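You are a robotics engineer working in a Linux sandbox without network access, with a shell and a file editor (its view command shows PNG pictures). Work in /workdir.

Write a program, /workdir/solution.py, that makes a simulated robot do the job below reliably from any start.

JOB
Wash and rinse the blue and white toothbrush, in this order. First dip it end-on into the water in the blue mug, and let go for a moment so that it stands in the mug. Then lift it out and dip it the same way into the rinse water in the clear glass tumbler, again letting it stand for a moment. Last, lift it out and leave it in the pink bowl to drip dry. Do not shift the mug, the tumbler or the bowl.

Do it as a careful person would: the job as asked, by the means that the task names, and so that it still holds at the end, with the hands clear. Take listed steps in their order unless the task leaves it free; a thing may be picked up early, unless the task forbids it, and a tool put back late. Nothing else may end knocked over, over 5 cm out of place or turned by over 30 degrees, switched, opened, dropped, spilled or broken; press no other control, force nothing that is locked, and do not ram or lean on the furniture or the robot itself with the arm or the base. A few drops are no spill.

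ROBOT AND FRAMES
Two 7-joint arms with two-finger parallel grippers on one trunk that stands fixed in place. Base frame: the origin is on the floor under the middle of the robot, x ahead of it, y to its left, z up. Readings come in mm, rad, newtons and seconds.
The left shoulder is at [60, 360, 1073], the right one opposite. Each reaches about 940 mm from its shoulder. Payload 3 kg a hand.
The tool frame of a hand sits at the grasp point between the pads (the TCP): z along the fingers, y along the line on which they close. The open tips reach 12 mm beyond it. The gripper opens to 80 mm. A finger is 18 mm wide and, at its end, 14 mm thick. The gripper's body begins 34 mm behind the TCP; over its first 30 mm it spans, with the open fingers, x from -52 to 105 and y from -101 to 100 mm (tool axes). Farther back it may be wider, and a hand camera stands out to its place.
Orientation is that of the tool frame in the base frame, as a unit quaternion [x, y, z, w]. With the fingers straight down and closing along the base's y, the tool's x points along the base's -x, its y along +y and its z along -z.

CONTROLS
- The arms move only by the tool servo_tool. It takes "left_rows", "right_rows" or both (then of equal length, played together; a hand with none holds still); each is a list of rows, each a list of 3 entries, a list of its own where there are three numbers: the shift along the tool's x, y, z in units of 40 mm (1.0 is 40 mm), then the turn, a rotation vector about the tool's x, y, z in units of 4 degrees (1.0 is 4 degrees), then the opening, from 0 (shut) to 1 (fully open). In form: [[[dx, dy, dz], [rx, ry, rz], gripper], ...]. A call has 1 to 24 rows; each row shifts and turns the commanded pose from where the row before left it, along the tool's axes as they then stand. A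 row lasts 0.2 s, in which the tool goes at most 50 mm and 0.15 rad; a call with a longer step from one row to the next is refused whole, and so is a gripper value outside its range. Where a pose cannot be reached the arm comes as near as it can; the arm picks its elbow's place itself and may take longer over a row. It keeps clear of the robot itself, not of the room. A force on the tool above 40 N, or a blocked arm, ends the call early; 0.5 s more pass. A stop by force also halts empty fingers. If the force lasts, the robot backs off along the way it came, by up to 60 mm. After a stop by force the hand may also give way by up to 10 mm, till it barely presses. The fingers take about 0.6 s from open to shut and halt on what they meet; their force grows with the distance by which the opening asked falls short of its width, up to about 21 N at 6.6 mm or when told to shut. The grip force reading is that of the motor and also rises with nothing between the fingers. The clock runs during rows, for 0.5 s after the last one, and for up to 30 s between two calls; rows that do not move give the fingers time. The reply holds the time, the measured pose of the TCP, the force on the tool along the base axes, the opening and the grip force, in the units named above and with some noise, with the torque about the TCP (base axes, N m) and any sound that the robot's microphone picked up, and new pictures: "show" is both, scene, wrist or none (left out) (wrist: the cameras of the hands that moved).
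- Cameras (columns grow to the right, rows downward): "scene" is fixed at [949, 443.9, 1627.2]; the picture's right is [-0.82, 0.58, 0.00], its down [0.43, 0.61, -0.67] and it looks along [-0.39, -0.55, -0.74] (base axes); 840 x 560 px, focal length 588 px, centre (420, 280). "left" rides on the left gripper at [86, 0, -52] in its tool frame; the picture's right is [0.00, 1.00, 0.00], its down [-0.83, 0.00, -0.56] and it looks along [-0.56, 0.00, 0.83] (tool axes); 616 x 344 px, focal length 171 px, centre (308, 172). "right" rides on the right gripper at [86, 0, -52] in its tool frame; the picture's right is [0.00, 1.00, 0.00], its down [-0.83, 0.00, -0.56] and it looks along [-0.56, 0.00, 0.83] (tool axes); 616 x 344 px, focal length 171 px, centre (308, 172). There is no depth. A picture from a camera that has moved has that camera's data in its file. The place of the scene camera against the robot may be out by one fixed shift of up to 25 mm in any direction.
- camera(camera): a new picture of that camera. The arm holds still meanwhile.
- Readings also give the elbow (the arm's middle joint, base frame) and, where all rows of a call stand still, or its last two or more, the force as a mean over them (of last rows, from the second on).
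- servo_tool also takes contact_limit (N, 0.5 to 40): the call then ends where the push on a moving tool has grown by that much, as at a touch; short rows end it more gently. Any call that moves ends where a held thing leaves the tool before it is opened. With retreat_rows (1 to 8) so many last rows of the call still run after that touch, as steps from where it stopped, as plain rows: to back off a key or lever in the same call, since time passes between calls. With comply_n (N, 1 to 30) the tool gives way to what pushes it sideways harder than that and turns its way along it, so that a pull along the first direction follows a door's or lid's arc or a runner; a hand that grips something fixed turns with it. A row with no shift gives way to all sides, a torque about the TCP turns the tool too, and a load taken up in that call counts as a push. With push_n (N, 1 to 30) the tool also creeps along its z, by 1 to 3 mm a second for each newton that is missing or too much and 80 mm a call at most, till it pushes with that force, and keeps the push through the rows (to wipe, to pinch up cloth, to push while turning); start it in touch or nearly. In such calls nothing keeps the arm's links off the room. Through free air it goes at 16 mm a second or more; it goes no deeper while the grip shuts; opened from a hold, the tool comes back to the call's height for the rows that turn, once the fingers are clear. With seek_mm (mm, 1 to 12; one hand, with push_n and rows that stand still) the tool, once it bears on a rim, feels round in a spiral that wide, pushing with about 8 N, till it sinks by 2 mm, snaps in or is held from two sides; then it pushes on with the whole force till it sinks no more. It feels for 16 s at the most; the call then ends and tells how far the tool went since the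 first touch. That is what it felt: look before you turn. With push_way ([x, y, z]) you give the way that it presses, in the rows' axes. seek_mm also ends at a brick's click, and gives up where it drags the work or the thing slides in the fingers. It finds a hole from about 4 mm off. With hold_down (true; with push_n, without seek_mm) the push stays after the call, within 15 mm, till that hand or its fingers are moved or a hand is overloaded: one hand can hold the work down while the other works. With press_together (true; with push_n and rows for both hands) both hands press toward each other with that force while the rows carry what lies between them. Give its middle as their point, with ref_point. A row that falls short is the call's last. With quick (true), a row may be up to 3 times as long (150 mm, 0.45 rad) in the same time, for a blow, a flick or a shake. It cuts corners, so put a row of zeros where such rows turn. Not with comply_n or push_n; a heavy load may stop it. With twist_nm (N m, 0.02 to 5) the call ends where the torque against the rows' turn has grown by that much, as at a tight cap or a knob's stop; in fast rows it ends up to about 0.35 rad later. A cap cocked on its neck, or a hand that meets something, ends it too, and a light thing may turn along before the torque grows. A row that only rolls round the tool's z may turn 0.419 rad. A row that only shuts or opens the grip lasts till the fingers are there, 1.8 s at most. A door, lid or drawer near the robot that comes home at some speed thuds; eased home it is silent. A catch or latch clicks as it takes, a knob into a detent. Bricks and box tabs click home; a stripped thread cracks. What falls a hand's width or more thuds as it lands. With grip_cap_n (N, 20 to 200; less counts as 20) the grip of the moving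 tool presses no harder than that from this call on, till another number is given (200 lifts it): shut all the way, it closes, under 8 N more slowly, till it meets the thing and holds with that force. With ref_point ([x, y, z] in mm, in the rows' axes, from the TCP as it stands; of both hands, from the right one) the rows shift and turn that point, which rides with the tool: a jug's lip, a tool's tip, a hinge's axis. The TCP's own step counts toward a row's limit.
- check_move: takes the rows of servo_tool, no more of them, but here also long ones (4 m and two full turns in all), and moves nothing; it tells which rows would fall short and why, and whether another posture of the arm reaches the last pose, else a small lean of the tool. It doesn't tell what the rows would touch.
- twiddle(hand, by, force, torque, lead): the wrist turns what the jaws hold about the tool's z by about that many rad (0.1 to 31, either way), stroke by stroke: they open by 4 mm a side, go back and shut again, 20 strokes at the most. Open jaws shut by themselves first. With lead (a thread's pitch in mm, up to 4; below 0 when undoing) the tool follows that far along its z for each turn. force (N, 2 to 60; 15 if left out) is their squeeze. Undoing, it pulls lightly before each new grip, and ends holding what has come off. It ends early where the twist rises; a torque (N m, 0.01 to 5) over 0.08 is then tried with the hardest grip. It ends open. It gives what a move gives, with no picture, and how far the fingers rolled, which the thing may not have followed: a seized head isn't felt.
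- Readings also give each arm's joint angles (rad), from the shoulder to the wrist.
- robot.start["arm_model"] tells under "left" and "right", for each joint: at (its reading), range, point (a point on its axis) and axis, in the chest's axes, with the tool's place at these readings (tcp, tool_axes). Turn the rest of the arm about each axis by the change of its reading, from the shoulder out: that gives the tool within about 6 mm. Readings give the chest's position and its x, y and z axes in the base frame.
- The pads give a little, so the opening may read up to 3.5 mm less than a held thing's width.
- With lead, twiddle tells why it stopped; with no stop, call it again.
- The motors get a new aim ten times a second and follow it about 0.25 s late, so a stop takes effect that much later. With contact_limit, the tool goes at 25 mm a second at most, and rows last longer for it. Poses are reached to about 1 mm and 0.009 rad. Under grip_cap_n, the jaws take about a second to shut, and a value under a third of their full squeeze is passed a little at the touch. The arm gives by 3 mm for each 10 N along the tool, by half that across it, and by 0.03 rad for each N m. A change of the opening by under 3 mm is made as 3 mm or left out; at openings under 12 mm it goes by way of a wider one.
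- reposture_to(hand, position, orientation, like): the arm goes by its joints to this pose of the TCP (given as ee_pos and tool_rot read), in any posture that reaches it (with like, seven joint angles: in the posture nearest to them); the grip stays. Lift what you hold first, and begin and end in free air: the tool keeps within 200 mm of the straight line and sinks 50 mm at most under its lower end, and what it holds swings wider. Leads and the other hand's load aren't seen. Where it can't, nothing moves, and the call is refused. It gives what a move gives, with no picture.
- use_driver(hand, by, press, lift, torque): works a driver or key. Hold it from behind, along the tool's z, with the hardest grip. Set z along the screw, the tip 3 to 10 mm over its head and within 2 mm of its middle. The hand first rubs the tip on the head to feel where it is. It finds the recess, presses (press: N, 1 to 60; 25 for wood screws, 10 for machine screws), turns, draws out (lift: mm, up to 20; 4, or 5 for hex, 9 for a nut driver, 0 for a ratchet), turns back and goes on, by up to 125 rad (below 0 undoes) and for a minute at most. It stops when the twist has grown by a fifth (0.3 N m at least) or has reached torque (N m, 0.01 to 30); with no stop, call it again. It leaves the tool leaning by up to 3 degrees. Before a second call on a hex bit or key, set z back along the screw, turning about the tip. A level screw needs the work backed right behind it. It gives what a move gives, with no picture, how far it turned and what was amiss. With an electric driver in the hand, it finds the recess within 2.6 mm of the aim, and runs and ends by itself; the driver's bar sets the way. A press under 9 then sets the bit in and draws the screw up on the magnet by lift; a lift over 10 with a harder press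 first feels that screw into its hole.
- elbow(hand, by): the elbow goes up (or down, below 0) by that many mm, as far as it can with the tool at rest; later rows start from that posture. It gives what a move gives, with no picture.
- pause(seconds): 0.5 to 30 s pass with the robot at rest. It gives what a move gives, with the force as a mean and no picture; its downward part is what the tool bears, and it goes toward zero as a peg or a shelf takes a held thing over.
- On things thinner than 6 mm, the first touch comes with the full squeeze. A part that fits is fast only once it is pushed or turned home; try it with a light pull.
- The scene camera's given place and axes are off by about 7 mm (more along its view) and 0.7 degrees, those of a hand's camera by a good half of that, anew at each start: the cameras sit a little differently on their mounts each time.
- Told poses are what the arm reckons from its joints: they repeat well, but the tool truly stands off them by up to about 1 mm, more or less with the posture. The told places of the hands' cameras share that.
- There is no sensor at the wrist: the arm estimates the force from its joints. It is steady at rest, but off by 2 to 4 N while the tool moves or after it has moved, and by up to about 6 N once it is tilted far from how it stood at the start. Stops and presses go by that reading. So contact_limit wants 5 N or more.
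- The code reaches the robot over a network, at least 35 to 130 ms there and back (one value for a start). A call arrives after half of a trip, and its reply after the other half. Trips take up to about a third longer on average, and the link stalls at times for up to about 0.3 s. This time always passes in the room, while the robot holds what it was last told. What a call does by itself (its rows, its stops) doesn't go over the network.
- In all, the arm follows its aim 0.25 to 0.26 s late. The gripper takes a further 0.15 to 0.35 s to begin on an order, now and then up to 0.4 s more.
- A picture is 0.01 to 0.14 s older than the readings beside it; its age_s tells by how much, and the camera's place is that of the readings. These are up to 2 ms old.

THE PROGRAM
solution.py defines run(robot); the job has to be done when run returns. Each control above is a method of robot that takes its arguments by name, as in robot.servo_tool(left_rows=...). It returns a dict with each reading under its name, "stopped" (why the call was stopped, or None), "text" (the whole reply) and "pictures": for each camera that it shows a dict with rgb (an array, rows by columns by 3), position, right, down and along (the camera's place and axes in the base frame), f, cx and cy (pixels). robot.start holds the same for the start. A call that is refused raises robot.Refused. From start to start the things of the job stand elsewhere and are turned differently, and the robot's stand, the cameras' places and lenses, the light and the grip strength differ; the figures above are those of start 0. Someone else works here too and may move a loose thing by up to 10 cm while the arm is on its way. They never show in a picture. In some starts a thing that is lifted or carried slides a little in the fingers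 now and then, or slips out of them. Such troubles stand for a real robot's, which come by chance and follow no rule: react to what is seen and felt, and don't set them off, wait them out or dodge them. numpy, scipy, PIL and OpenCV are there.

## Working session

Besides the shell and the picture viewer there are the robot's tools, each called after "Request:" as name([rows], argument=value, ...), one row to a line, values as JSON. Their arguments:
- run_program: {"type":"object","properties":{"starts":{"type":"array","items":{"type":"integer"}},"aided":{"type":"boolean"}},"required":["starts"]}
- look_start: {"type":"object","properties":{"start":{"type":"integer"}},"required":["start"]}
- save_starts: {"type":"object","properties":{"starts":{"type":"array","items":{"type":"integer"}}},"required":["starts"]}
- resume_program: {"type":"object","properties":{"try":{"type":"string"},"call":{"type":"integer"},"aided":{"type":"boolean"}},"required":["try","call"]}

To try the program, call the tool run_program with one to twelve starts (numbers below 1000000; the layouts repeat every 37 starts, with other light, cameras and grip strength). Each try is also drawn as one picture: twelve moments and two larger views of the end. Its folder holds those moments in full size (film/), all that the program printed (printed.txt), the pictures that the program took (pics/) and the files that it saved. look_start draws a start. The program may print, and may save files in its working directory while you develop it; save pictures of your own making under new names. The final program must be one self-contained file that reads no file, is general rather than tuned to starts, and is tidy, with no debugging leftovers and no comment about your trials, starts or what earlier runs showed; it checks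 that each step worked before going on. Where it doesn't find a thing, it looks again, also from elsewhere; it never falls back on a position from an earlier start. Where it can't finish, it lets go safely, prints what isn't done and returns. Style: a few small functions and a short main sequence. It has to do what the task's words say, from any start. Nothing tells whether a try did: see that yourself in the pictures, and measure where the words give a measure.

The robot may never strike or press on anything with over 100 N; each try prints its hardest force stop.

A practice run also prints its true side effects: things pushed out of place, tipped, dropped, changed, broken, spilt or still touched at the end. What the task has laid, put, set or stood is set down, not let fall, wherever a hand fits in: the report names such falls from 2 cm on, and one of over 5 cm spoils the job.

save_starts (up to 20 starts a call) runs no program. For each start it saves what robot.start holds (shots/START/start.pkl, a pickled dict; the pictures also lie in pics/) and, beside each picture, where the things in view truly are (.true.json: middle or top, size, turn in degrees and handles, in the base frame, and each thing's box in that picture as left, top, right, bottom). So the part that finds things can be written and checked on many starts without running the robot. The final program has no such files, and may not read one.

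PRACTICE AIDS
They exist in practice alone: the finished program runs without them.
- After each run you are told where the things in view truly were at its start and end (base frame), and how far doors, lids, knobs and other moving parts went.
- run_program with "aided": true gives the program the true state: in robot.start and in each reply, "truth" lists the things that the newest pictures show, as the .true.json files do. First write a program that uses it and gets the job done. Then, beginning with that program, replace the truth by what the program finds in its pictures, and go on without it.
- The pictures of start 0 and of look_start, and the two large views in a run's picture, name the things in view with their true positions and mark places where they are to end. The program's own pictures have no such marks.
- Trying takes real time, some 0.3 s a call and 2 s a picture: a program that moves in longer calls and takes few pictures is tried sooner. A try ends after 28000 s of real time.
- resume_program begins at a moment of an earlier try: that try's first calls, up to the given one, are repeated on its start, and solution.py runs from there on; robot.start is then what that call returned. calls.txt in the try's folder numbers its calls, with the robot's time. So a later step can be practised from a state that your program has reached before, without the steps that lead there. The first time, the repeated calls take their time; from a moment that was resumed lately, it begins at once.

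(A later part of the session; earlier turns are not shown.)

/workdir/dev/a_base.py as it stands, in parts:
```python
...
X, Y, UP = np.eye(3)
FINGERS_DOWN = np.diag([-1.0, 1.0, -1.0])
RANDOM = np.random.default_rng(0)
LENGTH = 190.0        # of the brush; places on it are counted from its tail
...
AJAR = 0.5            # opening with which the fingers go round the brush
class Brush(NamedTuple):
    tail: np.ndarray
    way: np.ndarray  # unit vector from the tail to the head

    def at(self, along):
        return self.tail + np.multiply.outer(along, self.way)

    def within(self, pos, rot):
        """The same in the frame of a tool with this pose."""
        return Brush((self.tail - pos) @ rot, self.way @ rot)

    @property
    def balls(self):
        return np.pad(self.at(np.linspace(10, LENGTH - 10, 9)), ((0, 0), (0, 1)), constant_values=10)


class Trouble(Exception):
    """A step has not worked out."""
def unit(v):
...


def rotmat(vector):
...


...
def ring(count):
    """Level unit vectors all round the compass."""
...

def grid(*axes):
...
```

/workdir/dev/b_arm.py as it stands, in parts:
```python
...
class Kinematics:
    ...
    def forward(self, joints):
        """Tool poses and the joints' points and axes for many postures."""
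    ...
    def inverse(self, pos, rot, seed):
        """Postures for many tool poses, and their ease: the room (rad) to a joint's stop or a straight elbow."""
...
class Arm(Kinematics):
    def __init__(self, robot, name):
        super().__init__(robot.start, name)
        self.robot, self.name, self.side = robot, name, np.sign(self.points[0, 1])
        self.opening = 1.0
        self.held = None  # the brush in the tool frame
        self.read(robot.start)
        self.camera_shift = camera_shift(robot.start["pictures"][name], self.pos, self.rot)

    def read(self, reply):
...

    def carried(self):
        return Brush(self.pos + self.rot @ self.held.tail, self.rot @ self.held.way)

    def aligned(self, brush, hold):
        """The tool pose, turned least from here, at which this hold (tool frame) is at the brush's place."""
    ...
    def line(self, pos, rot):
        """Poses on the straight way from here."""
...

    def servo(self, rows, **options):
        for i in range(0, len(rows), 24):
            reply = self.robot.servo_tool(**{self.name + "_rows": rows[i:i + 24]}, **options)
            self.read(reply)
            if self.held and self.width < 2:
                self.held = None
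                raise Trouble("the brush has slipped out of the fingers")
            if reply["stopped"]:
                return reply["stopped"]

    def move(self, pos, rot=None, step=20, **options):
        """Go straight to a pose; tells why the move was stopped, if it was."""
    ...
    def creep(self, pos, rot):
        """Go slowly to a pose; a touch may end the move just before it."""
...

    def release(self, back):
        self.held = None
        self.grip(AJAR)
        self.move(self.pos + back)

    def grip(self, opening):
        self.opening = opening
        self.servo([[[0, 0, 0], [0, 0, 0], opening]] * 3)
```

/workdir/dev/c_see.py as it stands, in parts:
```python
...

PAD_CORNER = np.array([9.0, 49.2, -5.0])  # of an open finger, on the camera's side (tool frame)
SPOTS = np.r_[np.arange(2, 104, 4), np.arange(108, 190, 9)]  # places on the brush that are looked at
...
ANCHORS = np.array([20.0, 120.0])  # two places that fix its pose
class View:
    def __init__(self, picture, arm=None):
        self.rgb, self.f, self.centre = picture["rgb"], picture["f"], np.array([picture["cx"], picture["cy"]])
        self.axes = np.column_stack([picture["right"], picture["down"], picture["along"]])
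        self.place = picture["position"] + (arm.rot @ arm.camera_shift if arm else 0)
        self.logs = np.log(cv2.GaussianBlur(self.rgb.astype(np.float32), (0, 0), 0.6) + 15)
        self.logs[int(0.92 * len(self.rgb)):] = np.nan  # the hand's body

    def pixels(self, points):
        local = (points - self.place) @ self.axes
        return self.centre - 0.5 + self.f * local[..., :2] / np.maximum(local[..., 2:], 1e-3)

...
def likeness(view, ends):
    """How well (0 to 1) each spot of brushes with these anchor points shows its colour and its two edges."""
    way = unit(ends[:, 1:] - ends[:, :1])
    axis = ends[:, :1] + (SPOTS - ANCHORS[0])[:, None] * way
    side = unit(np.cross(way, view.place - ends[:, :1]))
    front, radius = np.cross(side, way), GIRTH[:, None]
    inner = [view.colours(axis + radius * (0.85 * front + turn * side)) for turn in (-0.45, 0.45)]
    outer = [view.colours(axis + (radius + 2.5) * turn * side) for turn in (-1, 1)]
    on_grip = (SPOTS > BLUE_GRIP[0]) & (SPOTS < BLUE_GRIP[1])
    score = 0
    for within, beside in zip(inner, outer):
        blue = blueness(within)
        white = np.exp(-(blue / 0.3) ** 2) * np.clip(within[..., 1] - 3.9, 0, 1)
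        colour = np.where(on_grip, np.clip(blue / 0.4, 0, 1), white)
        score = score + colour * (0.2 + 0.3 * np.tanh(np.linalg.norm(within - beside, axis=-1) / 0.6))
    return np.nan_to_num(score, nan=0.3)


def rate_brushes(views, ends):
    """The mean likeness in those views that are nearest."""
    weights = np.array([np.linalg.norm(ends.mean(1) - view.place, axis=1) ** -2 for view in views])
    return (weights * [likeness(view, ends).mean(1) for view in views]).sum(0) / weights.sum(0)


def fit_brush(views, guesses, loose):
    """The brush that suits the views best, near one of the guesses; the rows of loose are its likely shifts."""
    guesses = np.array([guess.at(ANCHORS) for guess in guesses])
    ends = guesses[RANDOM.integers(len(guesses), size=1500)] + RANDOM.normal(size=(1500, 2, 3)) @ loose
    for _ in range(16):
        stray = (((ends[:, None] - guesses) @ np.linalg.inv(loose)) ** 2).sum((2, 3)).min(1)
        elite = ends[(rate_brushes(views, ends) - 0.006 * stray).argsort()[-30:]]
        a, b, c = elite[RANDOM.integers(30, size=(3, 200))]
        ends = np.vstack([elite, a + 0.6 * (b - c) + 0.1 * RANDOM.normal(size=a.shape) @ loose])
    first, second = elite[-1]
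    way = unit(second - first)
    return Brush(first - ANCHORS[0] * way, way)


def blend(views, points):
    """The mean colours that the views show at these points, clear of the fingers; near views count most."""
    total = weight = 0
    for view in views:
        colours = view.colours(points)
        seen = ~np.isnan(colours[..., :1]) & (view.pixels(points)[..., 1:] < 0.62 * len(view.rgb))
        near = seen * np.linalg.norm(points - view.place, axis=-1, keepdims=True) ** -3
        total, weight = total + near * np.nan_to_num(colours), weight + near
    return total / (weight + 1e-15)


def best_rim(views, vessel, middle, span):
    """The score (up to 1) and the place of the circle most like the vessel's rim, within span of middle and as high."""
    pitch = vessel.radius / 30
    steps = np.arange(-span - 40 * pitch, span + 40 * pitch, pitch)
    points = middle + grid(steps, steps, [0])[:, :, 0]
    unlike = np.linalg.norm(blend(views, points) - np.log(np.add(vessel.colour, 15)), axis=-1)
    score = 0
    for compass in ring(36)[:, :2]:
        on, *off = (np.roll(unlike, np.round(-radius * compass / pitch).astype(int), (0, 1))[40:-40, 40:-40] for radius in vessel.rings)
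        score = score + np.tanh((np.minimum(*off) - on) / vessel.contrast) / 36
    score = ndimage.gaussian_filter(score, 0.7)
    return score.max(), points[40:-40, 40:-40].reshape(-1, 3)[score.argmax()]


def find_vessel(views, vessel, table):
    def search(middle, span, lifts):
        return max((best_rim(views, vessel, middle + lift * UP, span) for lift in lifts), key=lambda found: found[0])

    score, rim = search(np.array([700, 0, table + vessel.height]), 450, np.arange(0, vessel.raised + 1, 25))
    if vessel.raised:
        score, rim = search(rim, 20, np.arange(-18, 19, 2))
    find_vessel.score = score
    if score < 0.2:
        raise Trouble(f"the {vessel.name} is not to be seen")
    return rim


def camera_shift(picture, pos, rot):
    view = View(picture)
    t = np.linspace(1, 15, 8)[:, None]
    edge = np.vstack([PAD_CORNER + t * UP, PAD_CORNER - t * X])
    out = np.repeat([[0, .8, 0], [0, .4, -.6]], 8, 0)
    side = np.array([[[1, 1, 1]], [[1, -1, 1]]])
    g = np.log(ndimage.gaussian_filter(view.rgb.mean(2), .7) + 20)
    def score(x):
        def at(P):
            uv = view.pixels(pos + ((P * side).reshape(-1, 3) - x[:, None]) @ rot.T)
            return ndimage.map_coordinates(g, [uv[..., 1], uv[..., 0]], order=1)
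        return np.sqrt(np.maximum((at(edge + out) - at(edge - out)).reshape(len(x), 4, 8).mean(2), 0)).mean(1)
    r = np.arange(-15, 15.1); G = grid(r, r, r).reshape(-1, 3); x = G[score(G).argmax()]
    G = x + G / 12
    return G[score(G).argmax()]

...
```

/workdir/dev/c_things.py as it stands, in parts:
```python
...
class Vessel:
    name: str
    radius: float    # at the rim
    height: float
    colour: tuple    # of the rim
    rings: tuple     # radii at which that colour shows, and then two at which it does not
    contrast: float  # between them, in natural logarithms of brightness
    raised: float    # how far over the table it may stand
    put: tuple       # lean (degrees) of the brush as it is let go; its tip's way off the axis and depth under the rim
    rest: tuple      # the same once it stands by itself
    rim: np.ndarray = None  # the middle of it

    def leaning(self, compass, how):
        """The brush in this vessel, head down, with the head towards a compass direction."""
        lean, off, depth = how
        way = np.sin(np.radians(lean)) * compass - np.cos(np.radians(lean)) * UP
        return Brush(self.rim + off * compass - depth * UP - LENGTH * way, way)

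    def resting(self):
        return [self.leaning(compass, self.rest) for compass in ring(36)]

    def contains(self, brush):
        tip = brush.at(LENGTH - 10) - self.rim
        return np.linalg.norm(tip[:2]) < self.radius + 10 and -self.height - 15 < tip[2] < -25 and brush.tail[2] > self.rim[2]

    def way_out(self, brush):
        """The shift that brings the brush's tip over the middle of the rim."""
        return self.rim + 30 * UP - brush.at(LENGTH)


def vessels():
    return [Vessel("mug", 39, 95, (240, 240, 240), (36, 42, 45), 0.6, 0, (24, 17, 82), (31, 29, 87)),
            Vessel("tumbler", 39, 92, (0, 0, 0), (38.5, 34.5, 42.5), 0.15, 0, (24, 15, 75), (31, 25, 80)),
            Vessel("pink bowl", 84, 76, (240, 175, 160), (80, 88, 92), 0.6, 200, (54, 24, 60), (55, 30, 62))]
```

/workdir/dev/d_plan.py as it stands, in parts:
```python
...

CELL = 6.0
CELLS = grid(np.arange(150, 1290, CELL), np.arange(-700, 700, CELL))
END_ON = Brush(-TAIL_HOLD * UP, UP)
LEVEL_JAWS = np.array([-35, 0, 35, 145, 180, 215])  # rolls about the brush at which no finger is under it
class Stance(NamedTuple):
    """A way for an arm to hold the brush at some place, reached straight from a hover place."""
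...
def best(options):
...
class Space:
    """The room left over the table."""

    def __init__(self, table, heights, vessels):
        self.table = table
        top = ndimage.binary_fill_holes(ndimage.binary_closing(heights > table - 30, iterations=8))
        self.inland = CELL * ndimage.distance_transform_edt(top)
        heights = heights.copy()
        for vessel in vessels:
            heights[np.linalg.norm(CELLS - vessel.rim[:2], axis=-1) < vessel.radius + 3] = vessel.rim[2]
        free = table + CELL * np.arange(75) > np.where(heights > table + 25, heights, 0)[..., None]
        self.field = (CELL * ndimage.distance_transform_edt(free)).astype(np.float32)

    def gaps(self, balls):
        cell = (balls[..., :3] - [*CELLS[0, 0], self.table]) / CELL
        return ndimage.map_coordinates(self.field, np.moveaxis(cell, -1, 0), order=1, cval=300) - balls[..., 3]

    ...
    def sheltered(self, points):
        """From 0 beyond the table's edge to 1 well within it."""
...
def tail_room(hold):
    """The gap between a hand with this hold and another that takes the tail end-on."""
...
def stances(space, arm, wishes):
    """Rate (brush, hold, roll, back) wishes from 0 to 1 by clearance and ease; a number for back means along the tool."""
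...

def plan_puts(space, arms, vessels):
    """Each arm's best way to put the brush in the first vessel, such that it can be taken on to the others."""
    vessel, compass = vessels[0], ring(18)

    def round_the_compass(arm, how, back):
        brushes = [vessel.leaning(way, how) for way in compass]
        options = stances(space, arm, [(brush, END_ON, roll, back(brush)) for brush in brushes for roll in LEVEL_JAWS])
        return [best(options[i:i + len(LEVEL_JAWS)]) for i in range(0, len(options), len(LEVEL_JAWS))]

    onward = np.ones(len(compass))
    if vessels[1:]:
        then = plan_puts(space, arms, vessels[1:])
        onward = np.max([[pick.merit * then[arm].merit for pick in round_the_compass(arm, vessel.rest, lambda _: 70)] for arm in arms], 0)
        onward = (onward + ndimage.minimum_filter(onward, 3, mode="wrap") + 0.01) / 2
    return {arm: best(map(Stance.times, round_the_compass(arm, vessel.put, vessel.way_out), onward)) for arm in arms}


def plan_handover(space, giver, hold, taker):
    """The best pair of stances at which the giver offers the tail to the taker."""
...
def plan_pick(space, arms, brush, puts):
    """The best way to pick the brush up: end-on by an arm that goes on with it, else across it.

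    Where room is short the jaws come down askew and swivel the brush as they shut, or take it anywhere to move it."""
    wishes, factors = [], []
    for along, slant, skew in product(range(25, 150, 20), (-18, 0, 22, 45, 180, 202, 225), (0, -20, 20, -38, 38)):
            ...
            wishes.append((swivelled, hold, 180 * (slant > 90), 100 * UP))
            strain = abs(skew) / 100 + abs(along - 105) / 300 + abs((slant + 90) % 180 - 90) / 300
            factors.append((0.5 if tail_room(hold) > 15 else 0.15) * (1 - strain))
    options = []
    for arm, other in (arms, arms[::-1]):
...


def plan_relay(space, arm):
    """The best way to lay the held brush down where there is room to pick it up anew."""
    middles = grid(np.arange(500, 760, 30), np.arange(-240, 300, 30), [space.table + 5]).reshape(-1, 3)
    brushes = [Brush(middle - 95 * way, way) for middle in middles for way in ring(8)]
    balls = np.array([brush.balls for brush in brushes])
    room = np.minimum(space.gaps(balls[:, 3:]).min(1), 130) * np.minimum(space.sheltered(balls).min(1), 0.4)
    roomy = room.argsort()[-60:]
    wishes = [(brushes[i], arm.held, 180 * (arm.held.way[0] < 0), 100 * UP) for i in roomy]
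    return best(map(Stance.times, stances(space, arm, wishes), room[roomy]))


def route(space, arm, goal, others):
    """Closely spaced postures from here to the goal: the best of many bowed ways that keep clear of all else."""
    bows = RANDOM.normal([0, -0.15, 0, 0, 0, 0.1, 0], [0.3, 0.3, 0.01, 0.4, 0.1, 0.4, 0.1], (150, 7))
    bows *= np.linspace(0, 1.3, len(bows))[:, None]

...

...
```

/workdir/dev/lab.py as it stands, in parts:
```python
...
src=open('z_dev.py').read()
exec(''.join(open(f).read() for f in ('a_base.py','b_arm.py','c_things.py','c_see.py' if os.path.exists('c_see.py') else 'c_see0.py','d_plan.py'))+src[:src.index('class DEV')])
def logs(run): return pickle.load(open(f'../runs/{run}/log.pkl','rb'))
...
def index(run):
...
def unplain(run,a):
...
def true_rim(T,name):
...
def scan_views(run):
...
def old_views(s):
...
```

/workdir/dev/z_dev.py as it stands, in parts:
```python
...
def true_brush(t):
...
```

```bash
cd /workdir/dev; python3 - <<'EOF'
s=open('c_things.py').read()
i=s.index("    colour: tuple"); j=s.index("    raised:")
s=s[:i]+'''    circles: tuple   # that show in pictures: depth under the rim and radius
    tint: tuple      # within the first circle: logarithms of red over green and of green over blue
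'''+s[j:]
i=s.index("def vessels")
s=s[:i]+'''def vessels():
    return [Vessel("mug", 39, 95, ((0, 40),), (0.02, 0.02), 0, (24, 17, 82), (31, 29, 87)),
            Vessel("tumbler", 39, 92, ((47, 34.5), (0, 38), (80, 37)), (0.04, 0.04), 0, (24, 15, 75), (31, 25, 80)),
            Vessel("pink bowl", 84, 76, ((0, 83.5),), (0.3, 0.1), 200, (54, 24, 60), (55, 30, 62))]
'''
open('c_things.py','w').write(s)
s=open('c_see.py').read()
i=s.index('def blend'); j=s.index('def camera_shift')
s=s[:i]+'''def blend(views, points):
    """The mean tint and edge direction (a doubled angle) that the views show on a level grid; near views count most."""
    total = weight = 0
    for view in views:
        colours = view.colours(points)
        slope = cv2.Sobel(colours, -1, 0, 1) + 1j * cv2.Sobel(colours, -1, 1, 0)
        edge = (slope ** 2).sum(-1) / ((abs(slope) ** 2).sum(-1) + 0.1)
        seen = ~np.isnan(edge) & (view.pixels(points)[..., 1] < 0.63 * len(view.rgb))  # clear of the fingers
        near = (seen * np.linalg.norm(points - view.place, axis=-1) ** -3)[..., None]
        total, weight = total + near * np.nan_to_num(np.dstack([-np.diff(colours), edge.real, edge.imag])), weight + near
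    return np.split(total / (weight + 1e-15), 2, -1)


def rate_rims(views, vessel, middle, span, pitch):
    """Places within span of middle, and how well (up to 1) each would do as the middle of the vessel's rim."""
    reach = int(vessel.radius / pitch) + 6
    steps = pitch * np.arange(-span // pitch - reach, span // pitch + reach + 1)
    points = middle + grid(steps, steps, [0])[:, :, 0]
    offset = grid(*2 * [pitch * np.arange(-reach, reach + 1)]) @ [1, 1j]
    rings, tints = [], []
    for depth, radius in vessel.circles:
        tint, edge = blend(views, points - depth * UP)
        band, disc = np.exp(-0.5 * ((abs(offset) - radius) / max(pitch, radius / 30)) ** 2), abs(offset) < 0.7 * radius
        kernel = band / band.sum() * np.exp(2j * np.angle(offset))
        rings.append(cv2.filter2D(edge[..., 0], -1, kernel.real) + cv2.filter2D(edge[..., 1], -1, kernel.imag))
        tints.append(cv2.filter2D(tint, -1, disc / disc.sum()))
    score = np.mean(rings, 0) * np.exp(-((tints[0] - vessel.tint) ** 2).sum(-1) / 0.3 ** 2)
    return points[reach:-reach, reach:-reach].reshape(-1, 3), score[reach:-reach, reach:-reach].ravel()


def find_rim(views, vessel, others, middle, span, lifts=(0,)):
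    """The best place for the vessel's rim clear of the other vessels, and its score."""
    pitch = vessel.radius / (20 if span > 200 else 35)
    points, score = map(np.concatenate, zip(*(rate_rims(views, vessel, middle + lift * UP, span, pitch) for lift in lifts)))
    for other in others:
        score[np.linalg.norm((points - other.rim)[:, :2], axis=1) < other.radius + vessel.radius - 10] = 0
    return points[score.argmax()], score.max()


def find_vessel(views, vessel, others, table):
    rim, _ = find_rim(views, vessel, others, np.array([700, 0, table + vessel.height]), 450, np.arange(0, vessel.raised + 1, 20))
    rim, score = find_rim(views, vessel, others, rim, 20, np.arange(-14, 15, 2) if vessel.raised else [0])
    find_vessel.score = score
    if score < 0.15:
        raise Trouble(f"the {vessel.name} is not to be seen")
    return rim


'''+s[j:]
open('c_see.py','w').write(s)
EOF
cat > t_ves.py <<'EOF'
from lab import *
for run in sys.argv[1:]:
    V,T=old_views(int(run)) if run.isdigit() else scan_views(run); out=[]; t0=time.time(); O=[]
    for v in vessels():
        try:
            v.rim=r=find_vessel(V,v,O,750); O.append(v); out+=[(r-true_rim(T,v.name)).round(1),'%.2f'%find_vessel.score]
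            if v.name=='tumbler': out+=['(%.2f)'%find_rim(V,v,O,np.array([700,0,842]),450)[1]]
        except Trouble: out+=['none %.2f'%find_vessel.score]
    print(run[-3:],*out,'t %.0f'%(time.time()-t0),flush=True)
EOF
export OMP_NUM_THREADS=1; (python3 t_ves.py 37 38 40 42 44 49 58 61 > /tmp/a.txt 2>&1 &) ; python3 t_ves.py 63 68 69 72 007_start111 007_start112 007_start115 007_start141; sleep 5; cat /tmp/a.txt
cat > t_chk.py <<'EOF'
from lab import *
for run in sys.argv[1:]:
    for e in logs(run):
        if e['fn']!='check_vessel': continue
        a=unplain(run,e['args']); V,v=a[:2]; t=true_rim(e['T'],v.name); v.rim=t
        O=[o for o in vessels() if o.name!=v.name]
        for o in O: o.rim=true_rim(e['T'],o.name)
        P,S=rate_rims(V,v,t,130,v.radius/35); d=np.linalg.norm(P-t,axis=1)
        for o in O: S[np.linalg.norm((P-o.rim)[:,:2],axis=1)<o.radius+v.radius-10]=0
        i=(S*(d<15)).argmax()
        print(run[-3:],v.name[:3],(P[i]-t)[:2].round(1),'%.2f other %.2f'%(S[i],S[d>25].max()),end=' | ')
    print()
EOF
python3 t_chk.py 007_start112 007_start115 007_start141
```

```text
63 [ 1.2 -0.9  0. ] 0.76 [-1.5 -1.   0. ] 0.36 (0.12) [-1.8 -2.   1. ] 0.69 t 19
68 [-0.9 -0.5  0. ] 0.86 [ 0.2 -1.1  0. ] 0.41 (0.16) [-1.8 -0.6  1. ] 0.72 t 18
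69 [-0.8  1.1  0. ] 0.78 [-1.2  0.4  0. ] 0.44 (0.14) [ 0.6 -0.6 -1. ] 0.72 t 18
72 [1.1 0.6 0. ] 0.82 [2.6 1.7 0. ] 0.37 (0.16) [-1.8  0.8  3. ] 0.72 t 18
111 [1.8 0.1 0. ] 0.83 [1.2 0.4 0. ] 0.38 (0.16) [-1.8 -0.6  1. ] 0.72 t 23
112 [ 1.2 -0.9  0. ] 0.79 [ 0.7 -0.4  0. ] 0.31 (0.14) [ 0.4 -0.6  1. ] 0.68 t 22
115 [0.2 0.2 0. ] 0.88 [-0.5  0.6  0. ] 0.38 (0.12) [-1.2  0.8  1. ] 0.72 t 22
141 [-2.1 -0.4  0. ] 0.85 [-1.6 -0.7  0. ] 0.39 (0.15) [-3.6  0.8  1. ] 0.71 t 22
<string>:338: RuntimeWarning: invalid value encountered in divide
37 [-0.2 -0.1  0. ] 0.82 [0.1 0.4 0. ] 0.40 (0.14) [-1.8 -0.6  1. ] 0.72 t 19
38 [1.2 3.  0. ] 0.80 [0.7 2.4 0. ] 0.29 (0.13) [-2.6  1.8  5. ] 0.73 t 18
40 [ 3.1 -2.1  0. ] 0.84 [ 1.4 -1.5  0. ] 0.40 (0.18) [ 0.6 -2.   1. ] 0.74 t 18
42 [-0.1 -1.8  0. ] 0.78 [-2.1 -0.1  0. ] 0.34 (0.16) [-1.8  0.8  3. ] 0.71 t 18
44 [-3.2  1.2  0. ] 0.86 [-2.4  1.4  0. ] 0.37 (0.11) [-3.8 -0.6  1. ] 0.75 t 18
49 [-2.1  1.4  0. ] 0.77 [-1.8  0.3  0. ] 0.31 (0.15) [-1.8 -0.6  1. ] 0.73 t 18
58 [1.2 0.1 0. ] 0.79 [0.3 0.3 0. ] 0.36 (0.16) [-3.6  0.4  1. ] 0.71 t 18
61 [0.9 1.  0. ] 0.80 [ 1.3 -1.2  0. ] 0.35 (0.13) [ 2.8 -0.6 -1. ] 0.76 t 18
112 mug [0.  2.2] 0.81 other 0.18 | 112 tum [-2.2  2.2] 0.38 other 0.19 | 112 pin [-2.4  0. ] 0.56 other 0.19 | 
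115 mug [1.1 1.1] 0.76 other 0.37 | 115 tum [0.  2.2] 0.44 other 0.13 | 115 pin [-2.4  2.4] 0.63 other 0.16 | 
141 mug [-1.1  1.1] 0.84 other 0.27 | 141 tum [ 0.  -1.1] 0.52 other 0.13 | 141 pin [ 2.4 -2.4] 0.72 other 0.36 | <string>:338: RuntimeWarning: invalid value encountered in divide
<string>:338: RuntimeWarning: invalid value encountered in divide
```

```bash
cd /workdir/dev; python3 - <<'EOF'
s=open('c_see.py').read()
i=s.index('def rate_brushes'); j=s.index('def blend')
s=s[:i]+'''def rate_brushes(views, ends):
    """The mean likeness in these views; near views count most."""
    weights = np.array([np.linalg.norm(ends.mean(1) - view.place, axis=1) ** -3 for view in views])
    return (weights * [likeness(view, ends).mean(1) for view in views]).sum(0) / weights.sum(0)


def fit_brush(views, guesses, loose):
    """The brush that suits the views best, near one of the guesses; the rows of loose are its likely shifts."""
    guesses = np.array([guess.at(ANCHORS) for guess in guesses])
    guesses = guesses[rate_brushes(views, guesses).argsort()[-20:]]
    ends = guesses[RANDOM.integers(len(guesses), size=1500)] + RANDOM.normal(size=(1500, 2, 3)) @ loose
    for _ in range(16):
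        stray = (((ends[:, None] - guesses) @ np.linalg.inv(loose)) ** 2).sum((2, 3)).min(1)
        elite = ends[(rate_brushes(views, ends) - 0.006 * stray).argsort()[-30:]]
        a, b, c = elite[RANDOM.integers(30, size=(3, 200))]
        ends = np.vstack([elite, a + 0.6 * (b - c) + 0.1 * RANDOM.normal(size=a.shape) @ loose])
    fit_brush.score = (rate_brushes(views, elite[-1:])[0], likeness(views[-1], elite[-1:])[0, SPOTS < 95].mean())
    if rate_brushes(views, elite[-1:])[0] < 0.4:
        raise Trouble("the brush is not to be seen")
    first, second = elite[-1]
    way = unit(second - first)
    return Brush(first - ANCHORS[0] * way, way)


def search_brush(views, heights, vessels):
    """Try every thin blue patch as the grip of the lying brush, and every way in which it can stand in a vessel."""
    points = np.dstack([CELLS, heights + 5])
    blue = -blend(views, points)[0].sum(-1)
    thin = ndimage.gaussian_filter(ndimage.white_tophat(blue, 7), 2)
    peaks = np.where(thin == ndimage.maximum_filter(thin, 5), thin, 0).ravel().argsort()[-60:]
    lying = [Brush(point - along * way, way) for point in points.reshape(-1, 3)[peaks] for way in ring(48) for along in (45, 60, 75)]
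    return fit_brush(views, lying + [brush for vessel in vessels for brush in vessel.resting()], np.diag([5, 5, 2]))


'''+s[j:]
s=s.replace("return self.centre - 0.5","return self.centre - 0.5")
s=s.replace("side = unit(np.cross(way, view.place - ends[:, :1]))","side = unit(np.cross(way, view.place - ends[:, :1]))")
s=s.replace('''    pitch = vessel.radius / (20 if span > 200 else 35)''','''    pitch = vessel.radius / (20 if span > 200 else 35)''')
s=s.replace('''    return points[score.argmax()], score.max()
''','''    find_rim.score = score.max()
    if score.max() < 0.21:
        raise Trouble(f"the {vessel.name} is not to be seen")
    return points[score.argmax()]
''').replace('"""The best place for the vessel\'s rim clear of the other vessels, and its score."""','"""The best place for the vessel\'s rim that is clear of the other vessels."""')
i=s.index('def find_vessel')
s=s[:i]+'''def find_vessel(views, vessel, others, table):
    rim = find_rim(views, vessel, others, np.array([700, 0, table + vessel.height]), 450, np.arange(0, vessel.raised + 1, 16))
    return find_rim(views, vessel, others, rim, 20, np.arange(-12, 13, 2) if vessel.raised else [0])


def camera_shift(view, pos, rot):
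    """How far a hand's camera sits from its told place (tool frame), by the edges of the open fingers' pads."""
    along = np.linspace(1, 15, 8)[:, None]
    edge = np.vstack([PAD_CORNER + along * UP, PAD_CORNER - along * X])
    outward = np.repeat([[0, 0.8, 0], [0, 0.4, -0.6]], len(along), 0)

    def brightness(points, shifts):
        both = np.vstack([points, points * [1, -1, 1]])
        return np.nan_to_num(view.colours(pos + (both - shifts[:, None]) @ rot.T).mean(-1))

    shift = np.zeros(3)
    for step in (1, 1 / 12):
        shifts = shift + step * grid(*3 * [np.arange(-15, 16)]).reshape(-1, 3)
        rise = (brightness(edge + outward, shifts) - brightness(edge - outward, shifts)).reshape(len(shifts), 4, -1).mean(2)
        shift = shifts[np.sqrt(rise.clip(0)).mean(1).argmax()]
    return shift


def cloud(a, b):
    """The points that two views from side by side both show."""
    if (b.place - a.place) @ a.axes[:, 0] < 0:
        a, b = b, a
    base, right = np.linalg.norm(b.place - a.place), unit(b.place - a.place)
    down, f, reach = unit(np.cross(a.axes[:, 2], right)), 1.5 * a.f, 144
    rays = np.cross(right, down) + grid(np.arange(-255, 225), np.arange(-450 - reach, 450)) @ [down, right] / f
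    pair = [cv2.remap(view.rgb, view.pixels(view.place + 1000 * rays).astype(np.float32), None, cv2.INTER_LINEAR) for view in (a, b)]
    matcher = cv2.StereoSGBM_create(0, reach, 5, P1=600, P2=3600, disp12MaxDiff=1, uniquenessRatio=10,
                                    speckleWindowSize=150, speckleRange=1, mode=cv2.STEREO_SGBM_MODE_HH)
    parallax = matcher.compute(*pair) / 16
    seen = parallax > f * base / 750
    return a.place + rays[seen] * (f * base / parallax[seen])[:, None]


def relief(clouds):
    """The table's height, and over each cell the highest level on which three clouds agree."""
    levels = np.arange(600, 1110, 10.0)
    bins = [np.r_[c - step / 2, c[-1] + step / 2] for c, step in ((CELLS[:, 0, 0], CELL), (CELLS[0, :, 1], CELL), (levels, 10))]
    votes = sum(ndimage.maximum_filter(np.histogramdd(points, bins)[0] > 0, (1, 1, 3)).astype(int) for points in clouds)
    table, z = levels[votes.sum((0, 1)).argmax()], np.concatenate(clouds)[:, 2]
    for _ in range(3):
        table = np.median(z[abs(z - table) < 15])
    return table, ndimage.grey_closing(((votes >= 3) * (levels - 10)).max(-1), 3)
'''
s=s.replace('''PAD_CORNER = ''','''CELL = 6.0
CELLS = grid(np.arange(150, 1290, CELL), np.arange(-700, 700, CELL))  # of the height map
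PAD_CORNER = ''',1)
s=s.replace("        self.logs[int(0.92 * len(self.rgb)):] = np.nan  # the hand's body\n","        self.logs[int(0.92 * len(self.rgb)):] = np.nan  # the hand's body\n")
open('c_see.py','w').write(s)

s=open('b_arm.py').read()
s=s.replace('camera_shift(robot.start["pictures"][name], self.pos, self.rot)','camera_shift(View(robot.start["pictures"][name]), self.pos, self.rot)')
s=s.replace('''    def release(self, back):
        self.held = None
        self.grip(AJAR)
        self.move(self.pos + back)
''','''    def release(self, opening, back):
        self.held = None
        self.grip(opening)
        self.move(self.pos + back)
''')
s=s.replace('''        self.servo([[[0, 0, 0], [0, 0, 0], opening]] * 3)
''','''        self.servo(self.still(3))


def scan(robot, arms, aside):
    """Sweep the hands over the table together; gives rows of views taken side by side."""
    views = []
    for row, (x, z, lean) in enumerate(((300, 1260, 0), (440, 1200, 0), (590, 1150, 5), (740, 1140, 15))):
        rot, shots = rotmat(-np.radians(lean) * Y) @ FINGERS_DOWN, []
        for y in np.array([75, 0, -75]) * (-1) ** row:
            moves = [arm.rows(*arm.line(np.array([x, y + 215 * arm.side, z]) + aside, rot), 38) for arm in arms]
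            count = max(map(len, moves))
            reply = robot.servo_tool(**{arm.name + "_rows": rows + arm.still(count - len(rows)) for arm, rows in zip(arms, moves)},
                                     show="wrist")
            for arm in arms:
                arm.read(reply)
            shots.append([arm.view(reply) for arm in arms])
        views += zip(*shots)
    return views
''')
s=s.replace('''    def servo(self, rows''','''    def still(self, count):
        return [[[0, 0, 0], [0, 0, 0], self.opening]] * count

    def servo(self, rows''')
s=s.replace('''    def carried(self):
        return Brush(self.pos + self.rot @ self.held.tail, self.rot @ self.held.way)
''','''    def carried(self, hold):
        """Where a brush with this hold (tool frame) is."""
        return Brush(self.pos + self.rot @ hold.tail, self.rot @ hold.way)
''')
open('b_arm.py','w').write(s)

s=open('d_plan.py').read()
s=s.replace('''CELL = 6.0
CELLS = grid(np.arange(150, 1290, CELL), np.arange(-700, 700, CELL))
''','')
s=s.replace('''        self.table = table
        top''','''        self.table = table
        top''')
i=s.index("        heights = heights.copy()"); j=s.index("    def gaps")
s=s[:i]+'''        self.heights = np.where(heights > table + 25, heights, table)
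        for vessel in vessels:
            self.add(vessel)

    def add(self, vessel):
        self.heights[np.linalg.norm(CELLS - vessel.rim[:2], axis=-1) < vessel.radius + 3] = vessel.rim[2]
        self.field = CELL * ndimage.distance_transform_edt(
            self.table + CELL * np.arange(75) > np.where(self.heights > self.table, self.heights, 0)[..., None])

'''+s[j:]
s=s.replace("def round_the_compass(arm, how, back):","def round_the_compass(arm, how, hold, back):").replace("[(brush, END_ON, roll, back(brush)) for brush in brushes","[(brush, hold, roll, back(brush)) for brush in brushes")
s=s.replace("def plan_puts(space, arms, vessels):","def plan_puts(space, arms, vessels, hold=END_ON):")
s=s.replace("vessel.rest, lambda _: 70)","vessel.rest, END_ON, lambda _: 70)").replace("vessel.put, vessel.way_out)","vessel.put, hold, vessel.way_out)")
s=s.replace("abs(along - 105) / 300","abs(along - 85) / 200")
s=s.replace("(0.5 if tail_room(hold) > 15 else 0.15) * (1 - strain)","np.interp(tail_room(hold), [10, 11, 25], [0.15, 0.35, 0.5]) * max(1 - strain, 0.2)")
i=s.index("def plan_relay"); j=s.index("def route")
s=s[:i]+'''def plan_relay(space, arm):
    """The best way to lay the held brush down where there is room to pick it up anew: flat, or else tip first."""
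    middles = grid(np.arange(500, 760, 30), np.arange(-240, 300, 30), [space.table + 5]).reshape(-1, 3)
    flat = [Brush(middle - 95 * way, way) for middle in middles for way in ring(8)]
    balls = np.array([brush.balls for brush in flat])
    room = np.minimum(space.gaps(balls[:, 3:]).min(1), 130) * np.minimum(space.sheltered(balls).min(1), 0.4)
    wishes, factors = [], []
    for i, dip, roll in product(room.argsort()[-40:], (0, 0.3, 0.6), (0, 180)):
        way = unit(flat[i].way - dip * UP)
        wishes.append((Brush(flat[i].at(LENGTH) - LENGTH * way, way), arm.held, roll, 100 * UP))
        factors.append(room[i] * 0.01 ** dip)
    return best(map(Stance.times, stances(space, arm, wishes), factors))


'''+s[j:]
open('d_plan.py','w').write(s)

s=open('a_base.py').read()
s=s.replace('''    @property
    def balls''','''    def apart(self, other):
        return np.linalg.norm(self.at([0, LENGTH]) - other.at([0, LENGTH]), axis=1).max()

    @property
    def balls''')
open('a_base.py','w').write(s)
EOF
cat > f_job.py <<'EOF'


# ---------------------------------------------------------------- the job

class Job:
    def __init__(self, robot):
        self.robot = robot
        self.arms = [Arm(robot, "left"), Arm(robot, "right")]
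        self.vessels = vessels()
        self.space = None
        self.brush = None    # where it was last seen outside the hands
        self.left_in = None  # the vessel in which it has been let go

    def other(self, arm):
        return self.arms[arm is self.arms[0]]

    def holder(self):
        return next((arm for arm in self.arms if arm.held), None)

    def travel(self, arm, joints, end):
        other = self.other(arm)
        others = other.balls(other.joints[None])[0]
        if self.brush and not self.holder():
            others = np.vstack([others, self.brush.balls])
        pos, rot = arm.forward(route(self.space, arm, joints, others))[:2]
        part = np.linspace(0, 1, len(pos))[:, None]
        stop = arm.servo(arm.rows(pos + (1 - part) * (arm.pos - pos[0]) + part * (end - pos[-1]), rot, 36))
        if stop or np.linalg.norm(arm.pos - end) > 15:
            raise Trouble(f"the {arm.name} arm has not arrived ({stop})")

    def hover(self, stance):
        if stance.merit <= 0:
            raise Trouble("the place is out of reach or too cramped")
        self.travel(stance.arm, stance.joints, stance.pos + stance.back)

    def park(self, arm):
        place = np.array([400, 400 * arm.side, 1260])
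        if np.linalg.norm(arm.pos - place) > 20:
            self.travel(arm, arm.inverse(place[None], FINGERS_DOWN[None], np.r_[arm.REST[:6], 0])[0][0], place)

    def survey(self):
        """Look the table over with the free hands, each time from other places."""
        for arm in self.arms if self.space else ():
            self.park(arm)
        rows = scan(self.robot, [arm for arm in self.arms if not arm.held], RANDOM.uniform([-30, -30, 0], 30) * bool(self.space))
        views = [view for row in rows for view in row]
        if not self.holder():
            self.space = Space(*relief([cloud(*pair) for row in rows for pair in zip(row, row[1:])]))
        for i, vessel in enumerate(self.vessels):
            vessel.rim = find_vessel(views, vessel, self.vessels[:i], self.space.table)
            self.space.add(vessel)
        if not self.holder():
            self.brush = search_brush(views, self.space.heights, self.vessels)

    def glance(self):
        """Look for a lost brush from where the hands are."""
        if not self.holder():
            self.robot.pause(seconds=1)
            self.brush = search_brush([arm.look() for arm in self.arms], self.space.heights, self.vessels)

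    def inspect(self, arm):
        """See how the brush sits in the fingers, where it may have slid or swung."""
        view, along = arm.look(), -arm.held.tail @ arm.held.way
        ways = rotmat(np.radians(np.arange(-56, 57, 7))[:, None] * Y) @ arm.held.way
        guesses = [arm.carried(Brush(arm.held.at(along) - (along + slid) * way, way)) for way in ways for slid in range(-24, 25, 6)]
        arm.held = fit_brush([view], guesses, (arm.rot * [2.5, 1, 2.5]).T).within(arm.pos, arm.rot)
        return view

    def grasp(self, stance, loose):
        """Close in on the brush by sight and shut the fingers on it."""
        arm, views = stance.arm, []
        arm.opening = AJAR
        self.hover(stance)
        try:
            for left in (0.6, 0.3, 0):
                views.append(arm.look())
                self.brush = fit_brush(views[-1:], [self.brush], loose)
                self.brush = fit_brush(views, [self.brush], loose)
                pos, rot = arm.aligned(self.brush, stance.brush.within(stance.pos, stance.rot))
                arm.creep(pos + left * stance.back, rot)
            arm.grip(0)
            if not 4 < arm.width < 20:
                raise Trouble("the fingers have missed the brush")
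        except Trouble:
            arm.release(AJAR, stance.pos + stance.back - arm.pos)
            raise
        arm.held = stance.hold

    def pick(self, vessels):
        stance = plan_pick(self.space, self.arms, self.brush, plan_puts(self.space, self.arms, vessels))
        arm, inside = stance.arm, [vessel for vessel in self.vessels if vessel.contains(self.brush)]
        self.park(self.other(arm))
        self.grasp(stance, np.diag([6, 6, 4 if inside else 1.5]))
        self.left_in = None
        arm.move(arm.pos + (inside[0].way_out(self.brush) if inside else 100 * UP), step=12)
        self.inspect(arm)

    def hand_over(self, giver):
        offer, take = plan_handover(self.space, giver, giver.held, self.other(giver))
        self.hover(offer)
        giver.move(offer.pos, offer.rot)
        self.inspect(giver)
        if giver.held.apart(offer.hold) > 25:
            return
        self.brush = giver.carried(giver.held)
        self.grasp(take, 4 * np.eye(3))
        giver.release(AJAR, offer.back)
        self.park(giver)

    def lay_down(self, arm):
        stance = plan_relay(self.space, arm)
        self.hover(stance)
        arm.creep(stance.pos, stance.rot)
        self.brush = arm.carried(arm.held)
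        arm.release(AJAR, stance.back)

    def put(self, stance, vessel):
        """Stand the brush in the vessel and draw the hand away, unless the plan no longer fits what the hand sees."""
        arm = stance.arm
        self.hover(stance)
        rim = find_rim([self.inspect(arm)], vessel, [other for other in self.vessels if other is not vessel], vessel.rim, 130)
        if np.linalg.norm(rim - vessel.rim) > 8:
            vessel.rim = rim
            return self.space.add(vessel)
        if arm.held.apart(stance.hold) > 25:
            return
        pos, rot = arm.aligned(stance.brush, arm.held)
        arm.move(pos + stance.back, rot)
        try:
            arm.creep(pos, rot)
        except Trouble:
            arm.move(pos + stance.back)
            raise
        self.left_in, self.brush = vessel, stance.brush
        arm.release(1, -60 * rot[:, 2])
        self.robot.pause(seconds=2)
        self.brush = fit_brush([arm.look()], vessel.resting(), 4 * np.eye(3))

    def advance(self, vessels):
        """Take the next step towards the first of these vessels."""
        arm = self.holder()
        if not arm:
            return self.pick(vessels)
        if arm.held.way[2] > 0.7:
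            stance = plan_puts(self.space, self.arms, vessels, arm.held)[arm]
            if stance.merit:
                return self.put(stance, vessels[0])
        if tail_room(arm.held) > 6:
            return self.hand_over(arm)
        self.lay_down(arm)

    def stand_in(self, vessels):
        """Get the brush to stand in the first of these vessels, looking anew after each mishap; tells whether it does."""
        looks = [self.glance] if self.space else []
        look = None if self.space else self.survey
        for _ in range(STEPS):
            try:
                if look:
                    look()
                if self.left_in is vessels[0] and vessels[0].contains(self.brush):
                    return True
                self.advance(vessels)
                look, looks = None, [self.glance]
            except Trouble as trouble:
                print(f"On the way to the {vessels[0].name}: {trouble}.")
                look = looks.pop() if looks else self.survey
        return False


def run(robot):
    job = Job(robot)
    for i, vessel in enumerate(job.vessels):
        if not job.stand_in(job.vessels[i:]):
            print("NOT DONE", vessel.name)
            break
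    for arm in job.arms:
        job.park(arm)
EOF
python3 - <<'EOF'
s=open('/workdir/dev/d_plan.py').read()
s=s.replace("def __init__(self, table, heights, vessels):","def __init__(self, table, heights):").replace('''        for vessel in vessels:
            self.add(vessel)

    def add(self, vessel):
        self.heights[np.linalg.norm(CELLS - vessel.rim[:2], axis=-1) < vessel.radius + 3] = vessel.rim[2]
        self.field''','''        self.measure()

    def add(self, vessel):
        self.heights[np.linalg.norm(CELLS - vessel.rim[:2], axis=-1) < vessel.radius + 3] = vessel.rim[2]
        self.measure()

    def measure(self):
        self.field''')
open('/workdir/dev/d_plan.py','w').write(s)
EOF
cat > t_search.py <<'EOF'
from lab import *
for run in sys.argv[1:]:
    V,T=old_views(int(run)) if run.isdigit() else scan_views(run); t0=time.time(); O=vessels()
    if run.isdigit(): rows=[V[i:i+3] for i in range(0,18,3)]; r=relief([cloud(*p) for row in rows for p in zip(row,row[1:])])
    else: r=[e for e in logs(run) if e['fn']=='relief'][0]['out']
    sp=Space(*r)
    for v in O: v.rim=true_rim(T,v.name); sp.add(v)
    t=true_brush(T['toothbrush']); out=[]
    for W in (V,[V[4],V[-8]]):
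        try: b=search_brush(W,sp.heights,O); out+=[(b.at([0,190])-t.at([0,190])).round(0).tolist()]
        except Trouble: out+=['none']
        out+=[np.round(fit_brush.score,2)]
    # without the brush
    for w in V:
        uv=w.pixels(t.at(np.array([-5,195]))); m=np.zeros(w.rgb.shape[:2],'u1'); cv2.line(m,*[tuple(np.clip(p,-5000,5000).astype(int).tolist()) for p in uv],1,14); w.logs[m>0]=np.log(np.array([120,80,60]))
    for W in (V,[V[4],V[-8]]):
        try: b=search_brush(W,sp.heights,O)
        except Trouble: pass
        out+=['FP %.2f'%fit_brush.score[0]]
    print(run[-3:],'table %.1f'%r[0],*out,'t %.0f'%(time.time()-t0),flush=True)
EOF
export OMP_NUM_THREADS=1; (python3 t_search.py 37 38 40 42 44 49  > /tmp/a.txt 2>&1 &) ; python3 t_search.py 68 72 007_start111 007_start112 007_start115 007_start141; sleep 25; cat /tmp/a.txt
```

```text
68 table 751.5 [[-1.0, -1.0, 1.0], [-1.0, -1.0, 2.0]] [0.79 0.77] [[-2.0, -1.0, 1.0], [-2.0, -1.0, 3.0]] [0.88 0.72] FP 0.40 FP 0.55 t 19
72 table 751.2 [[1.0, 3.0, 3.0], [0.0, -1.0, 3.0]] [0.78 0.7 ] [[2.0, 4.0, 2.0], [1.0, -1.0, 3.0]] [0.83 0.58] FP 0.45 FP 0.54 t 19
111 table 749.7 [[4.0, 0.0, 1.0], [1.0, 0.0, 1.0]] [0.55 0.3 ] [[4.0, 1.0, -1.0], [-1.0, 0.0, 3.0]] [0.56 0.53] FP 0.48 FP 0.52 t 14
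112 table 750.9 [[1.0, -0.0, 2.0], [-0.0, -1.0, 5.0]] [0.73 0.89] [[5.0, -0.0, 2.0], [3.0, -1.0, 4.0]] [0.8  0.83] FP 0.43 FP 0.46 t 14
115 table 749.4 [[1.0, 0.0, 1.0], [-1.0, 1.0, -0.0]] [0.8  0.85] [[-0.0, -1.0, 2.0], [0.0, -1.0, -2.0]] [0.74 0.76] FP 0.42 FP 0.47 t 13
141 table 749.3 [[-1.0, -1.0, 1.0], [-3.0, -1.0, -0.0]] [0.58 0.3 ] [[0.0, 0.0, 2.0], [-0.0, 0.0, -3.0]] [0.66 0.7 ] FP 0.44 FP 0.51 t 14
<string>:378: RuntimeWarning: invalid value encountered in divide
37 table 749.3 [[1.0, 2.0, 1.0], [-1.0, 2.0, -0.0]] [0.56 0.3 ] [[2.0, 2.0, 0.0], [-0.0, 2.0, -1.0]] [0.83 0.45] FP 0.46 FP 0.51 t 19
38 table 752.7 [[-2.0, 4.0, 4.0], [-1.0, 4.0, 6.0]] [0.79 0.86] [[-5.0, 7.0, 5.0], [-4.0, 7.0, 8.0]] [0.74 0.69] FP 0.43 FP 0.44 t 18
40 table 749.0 [[3.0, 0.0, 0.0], [1.0, -1.0, 0.0]] [0.62 0.3 ] [[3.0, -1.0, -0.0], [1.0, -2.0, -0.0]] [0.86 0.71] FP 0.41 FP 0.46 t 17
42 table 751.1 [[-1.0, -1.0, 2.0], [-3.0, 0.0, 3.0]] [0.67 0.44] [[-0.0, -0.0, 2.0], [-2.0, 1.0, 3.0]] [0.83 0.7 ] FP 0.45 FP 0.44 t 18
44 table 749.4 [[-5.0, 2.0, 1.0], [-5.0, 2.0, -1.0]] [0.86 0.93] [[-3.0, 1.0, -1.0], [-7.0, 2.0, 1.0]] [0.81 0.72] FP 0.44 FP 0.44 t 17
49 table 748.4 [[3.0, -0.0, 0.0], [0.0, -2.0, 1.0]] [0.56 0.3 ] [[1.0, 0.0, 1.0], [-1.0, -1.0, 1.0]] [0.77 0.6 ] FP 0.46 FP 0.52 t 17<string>:378: RuntimeWarning: invalid value encountered in divide
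```

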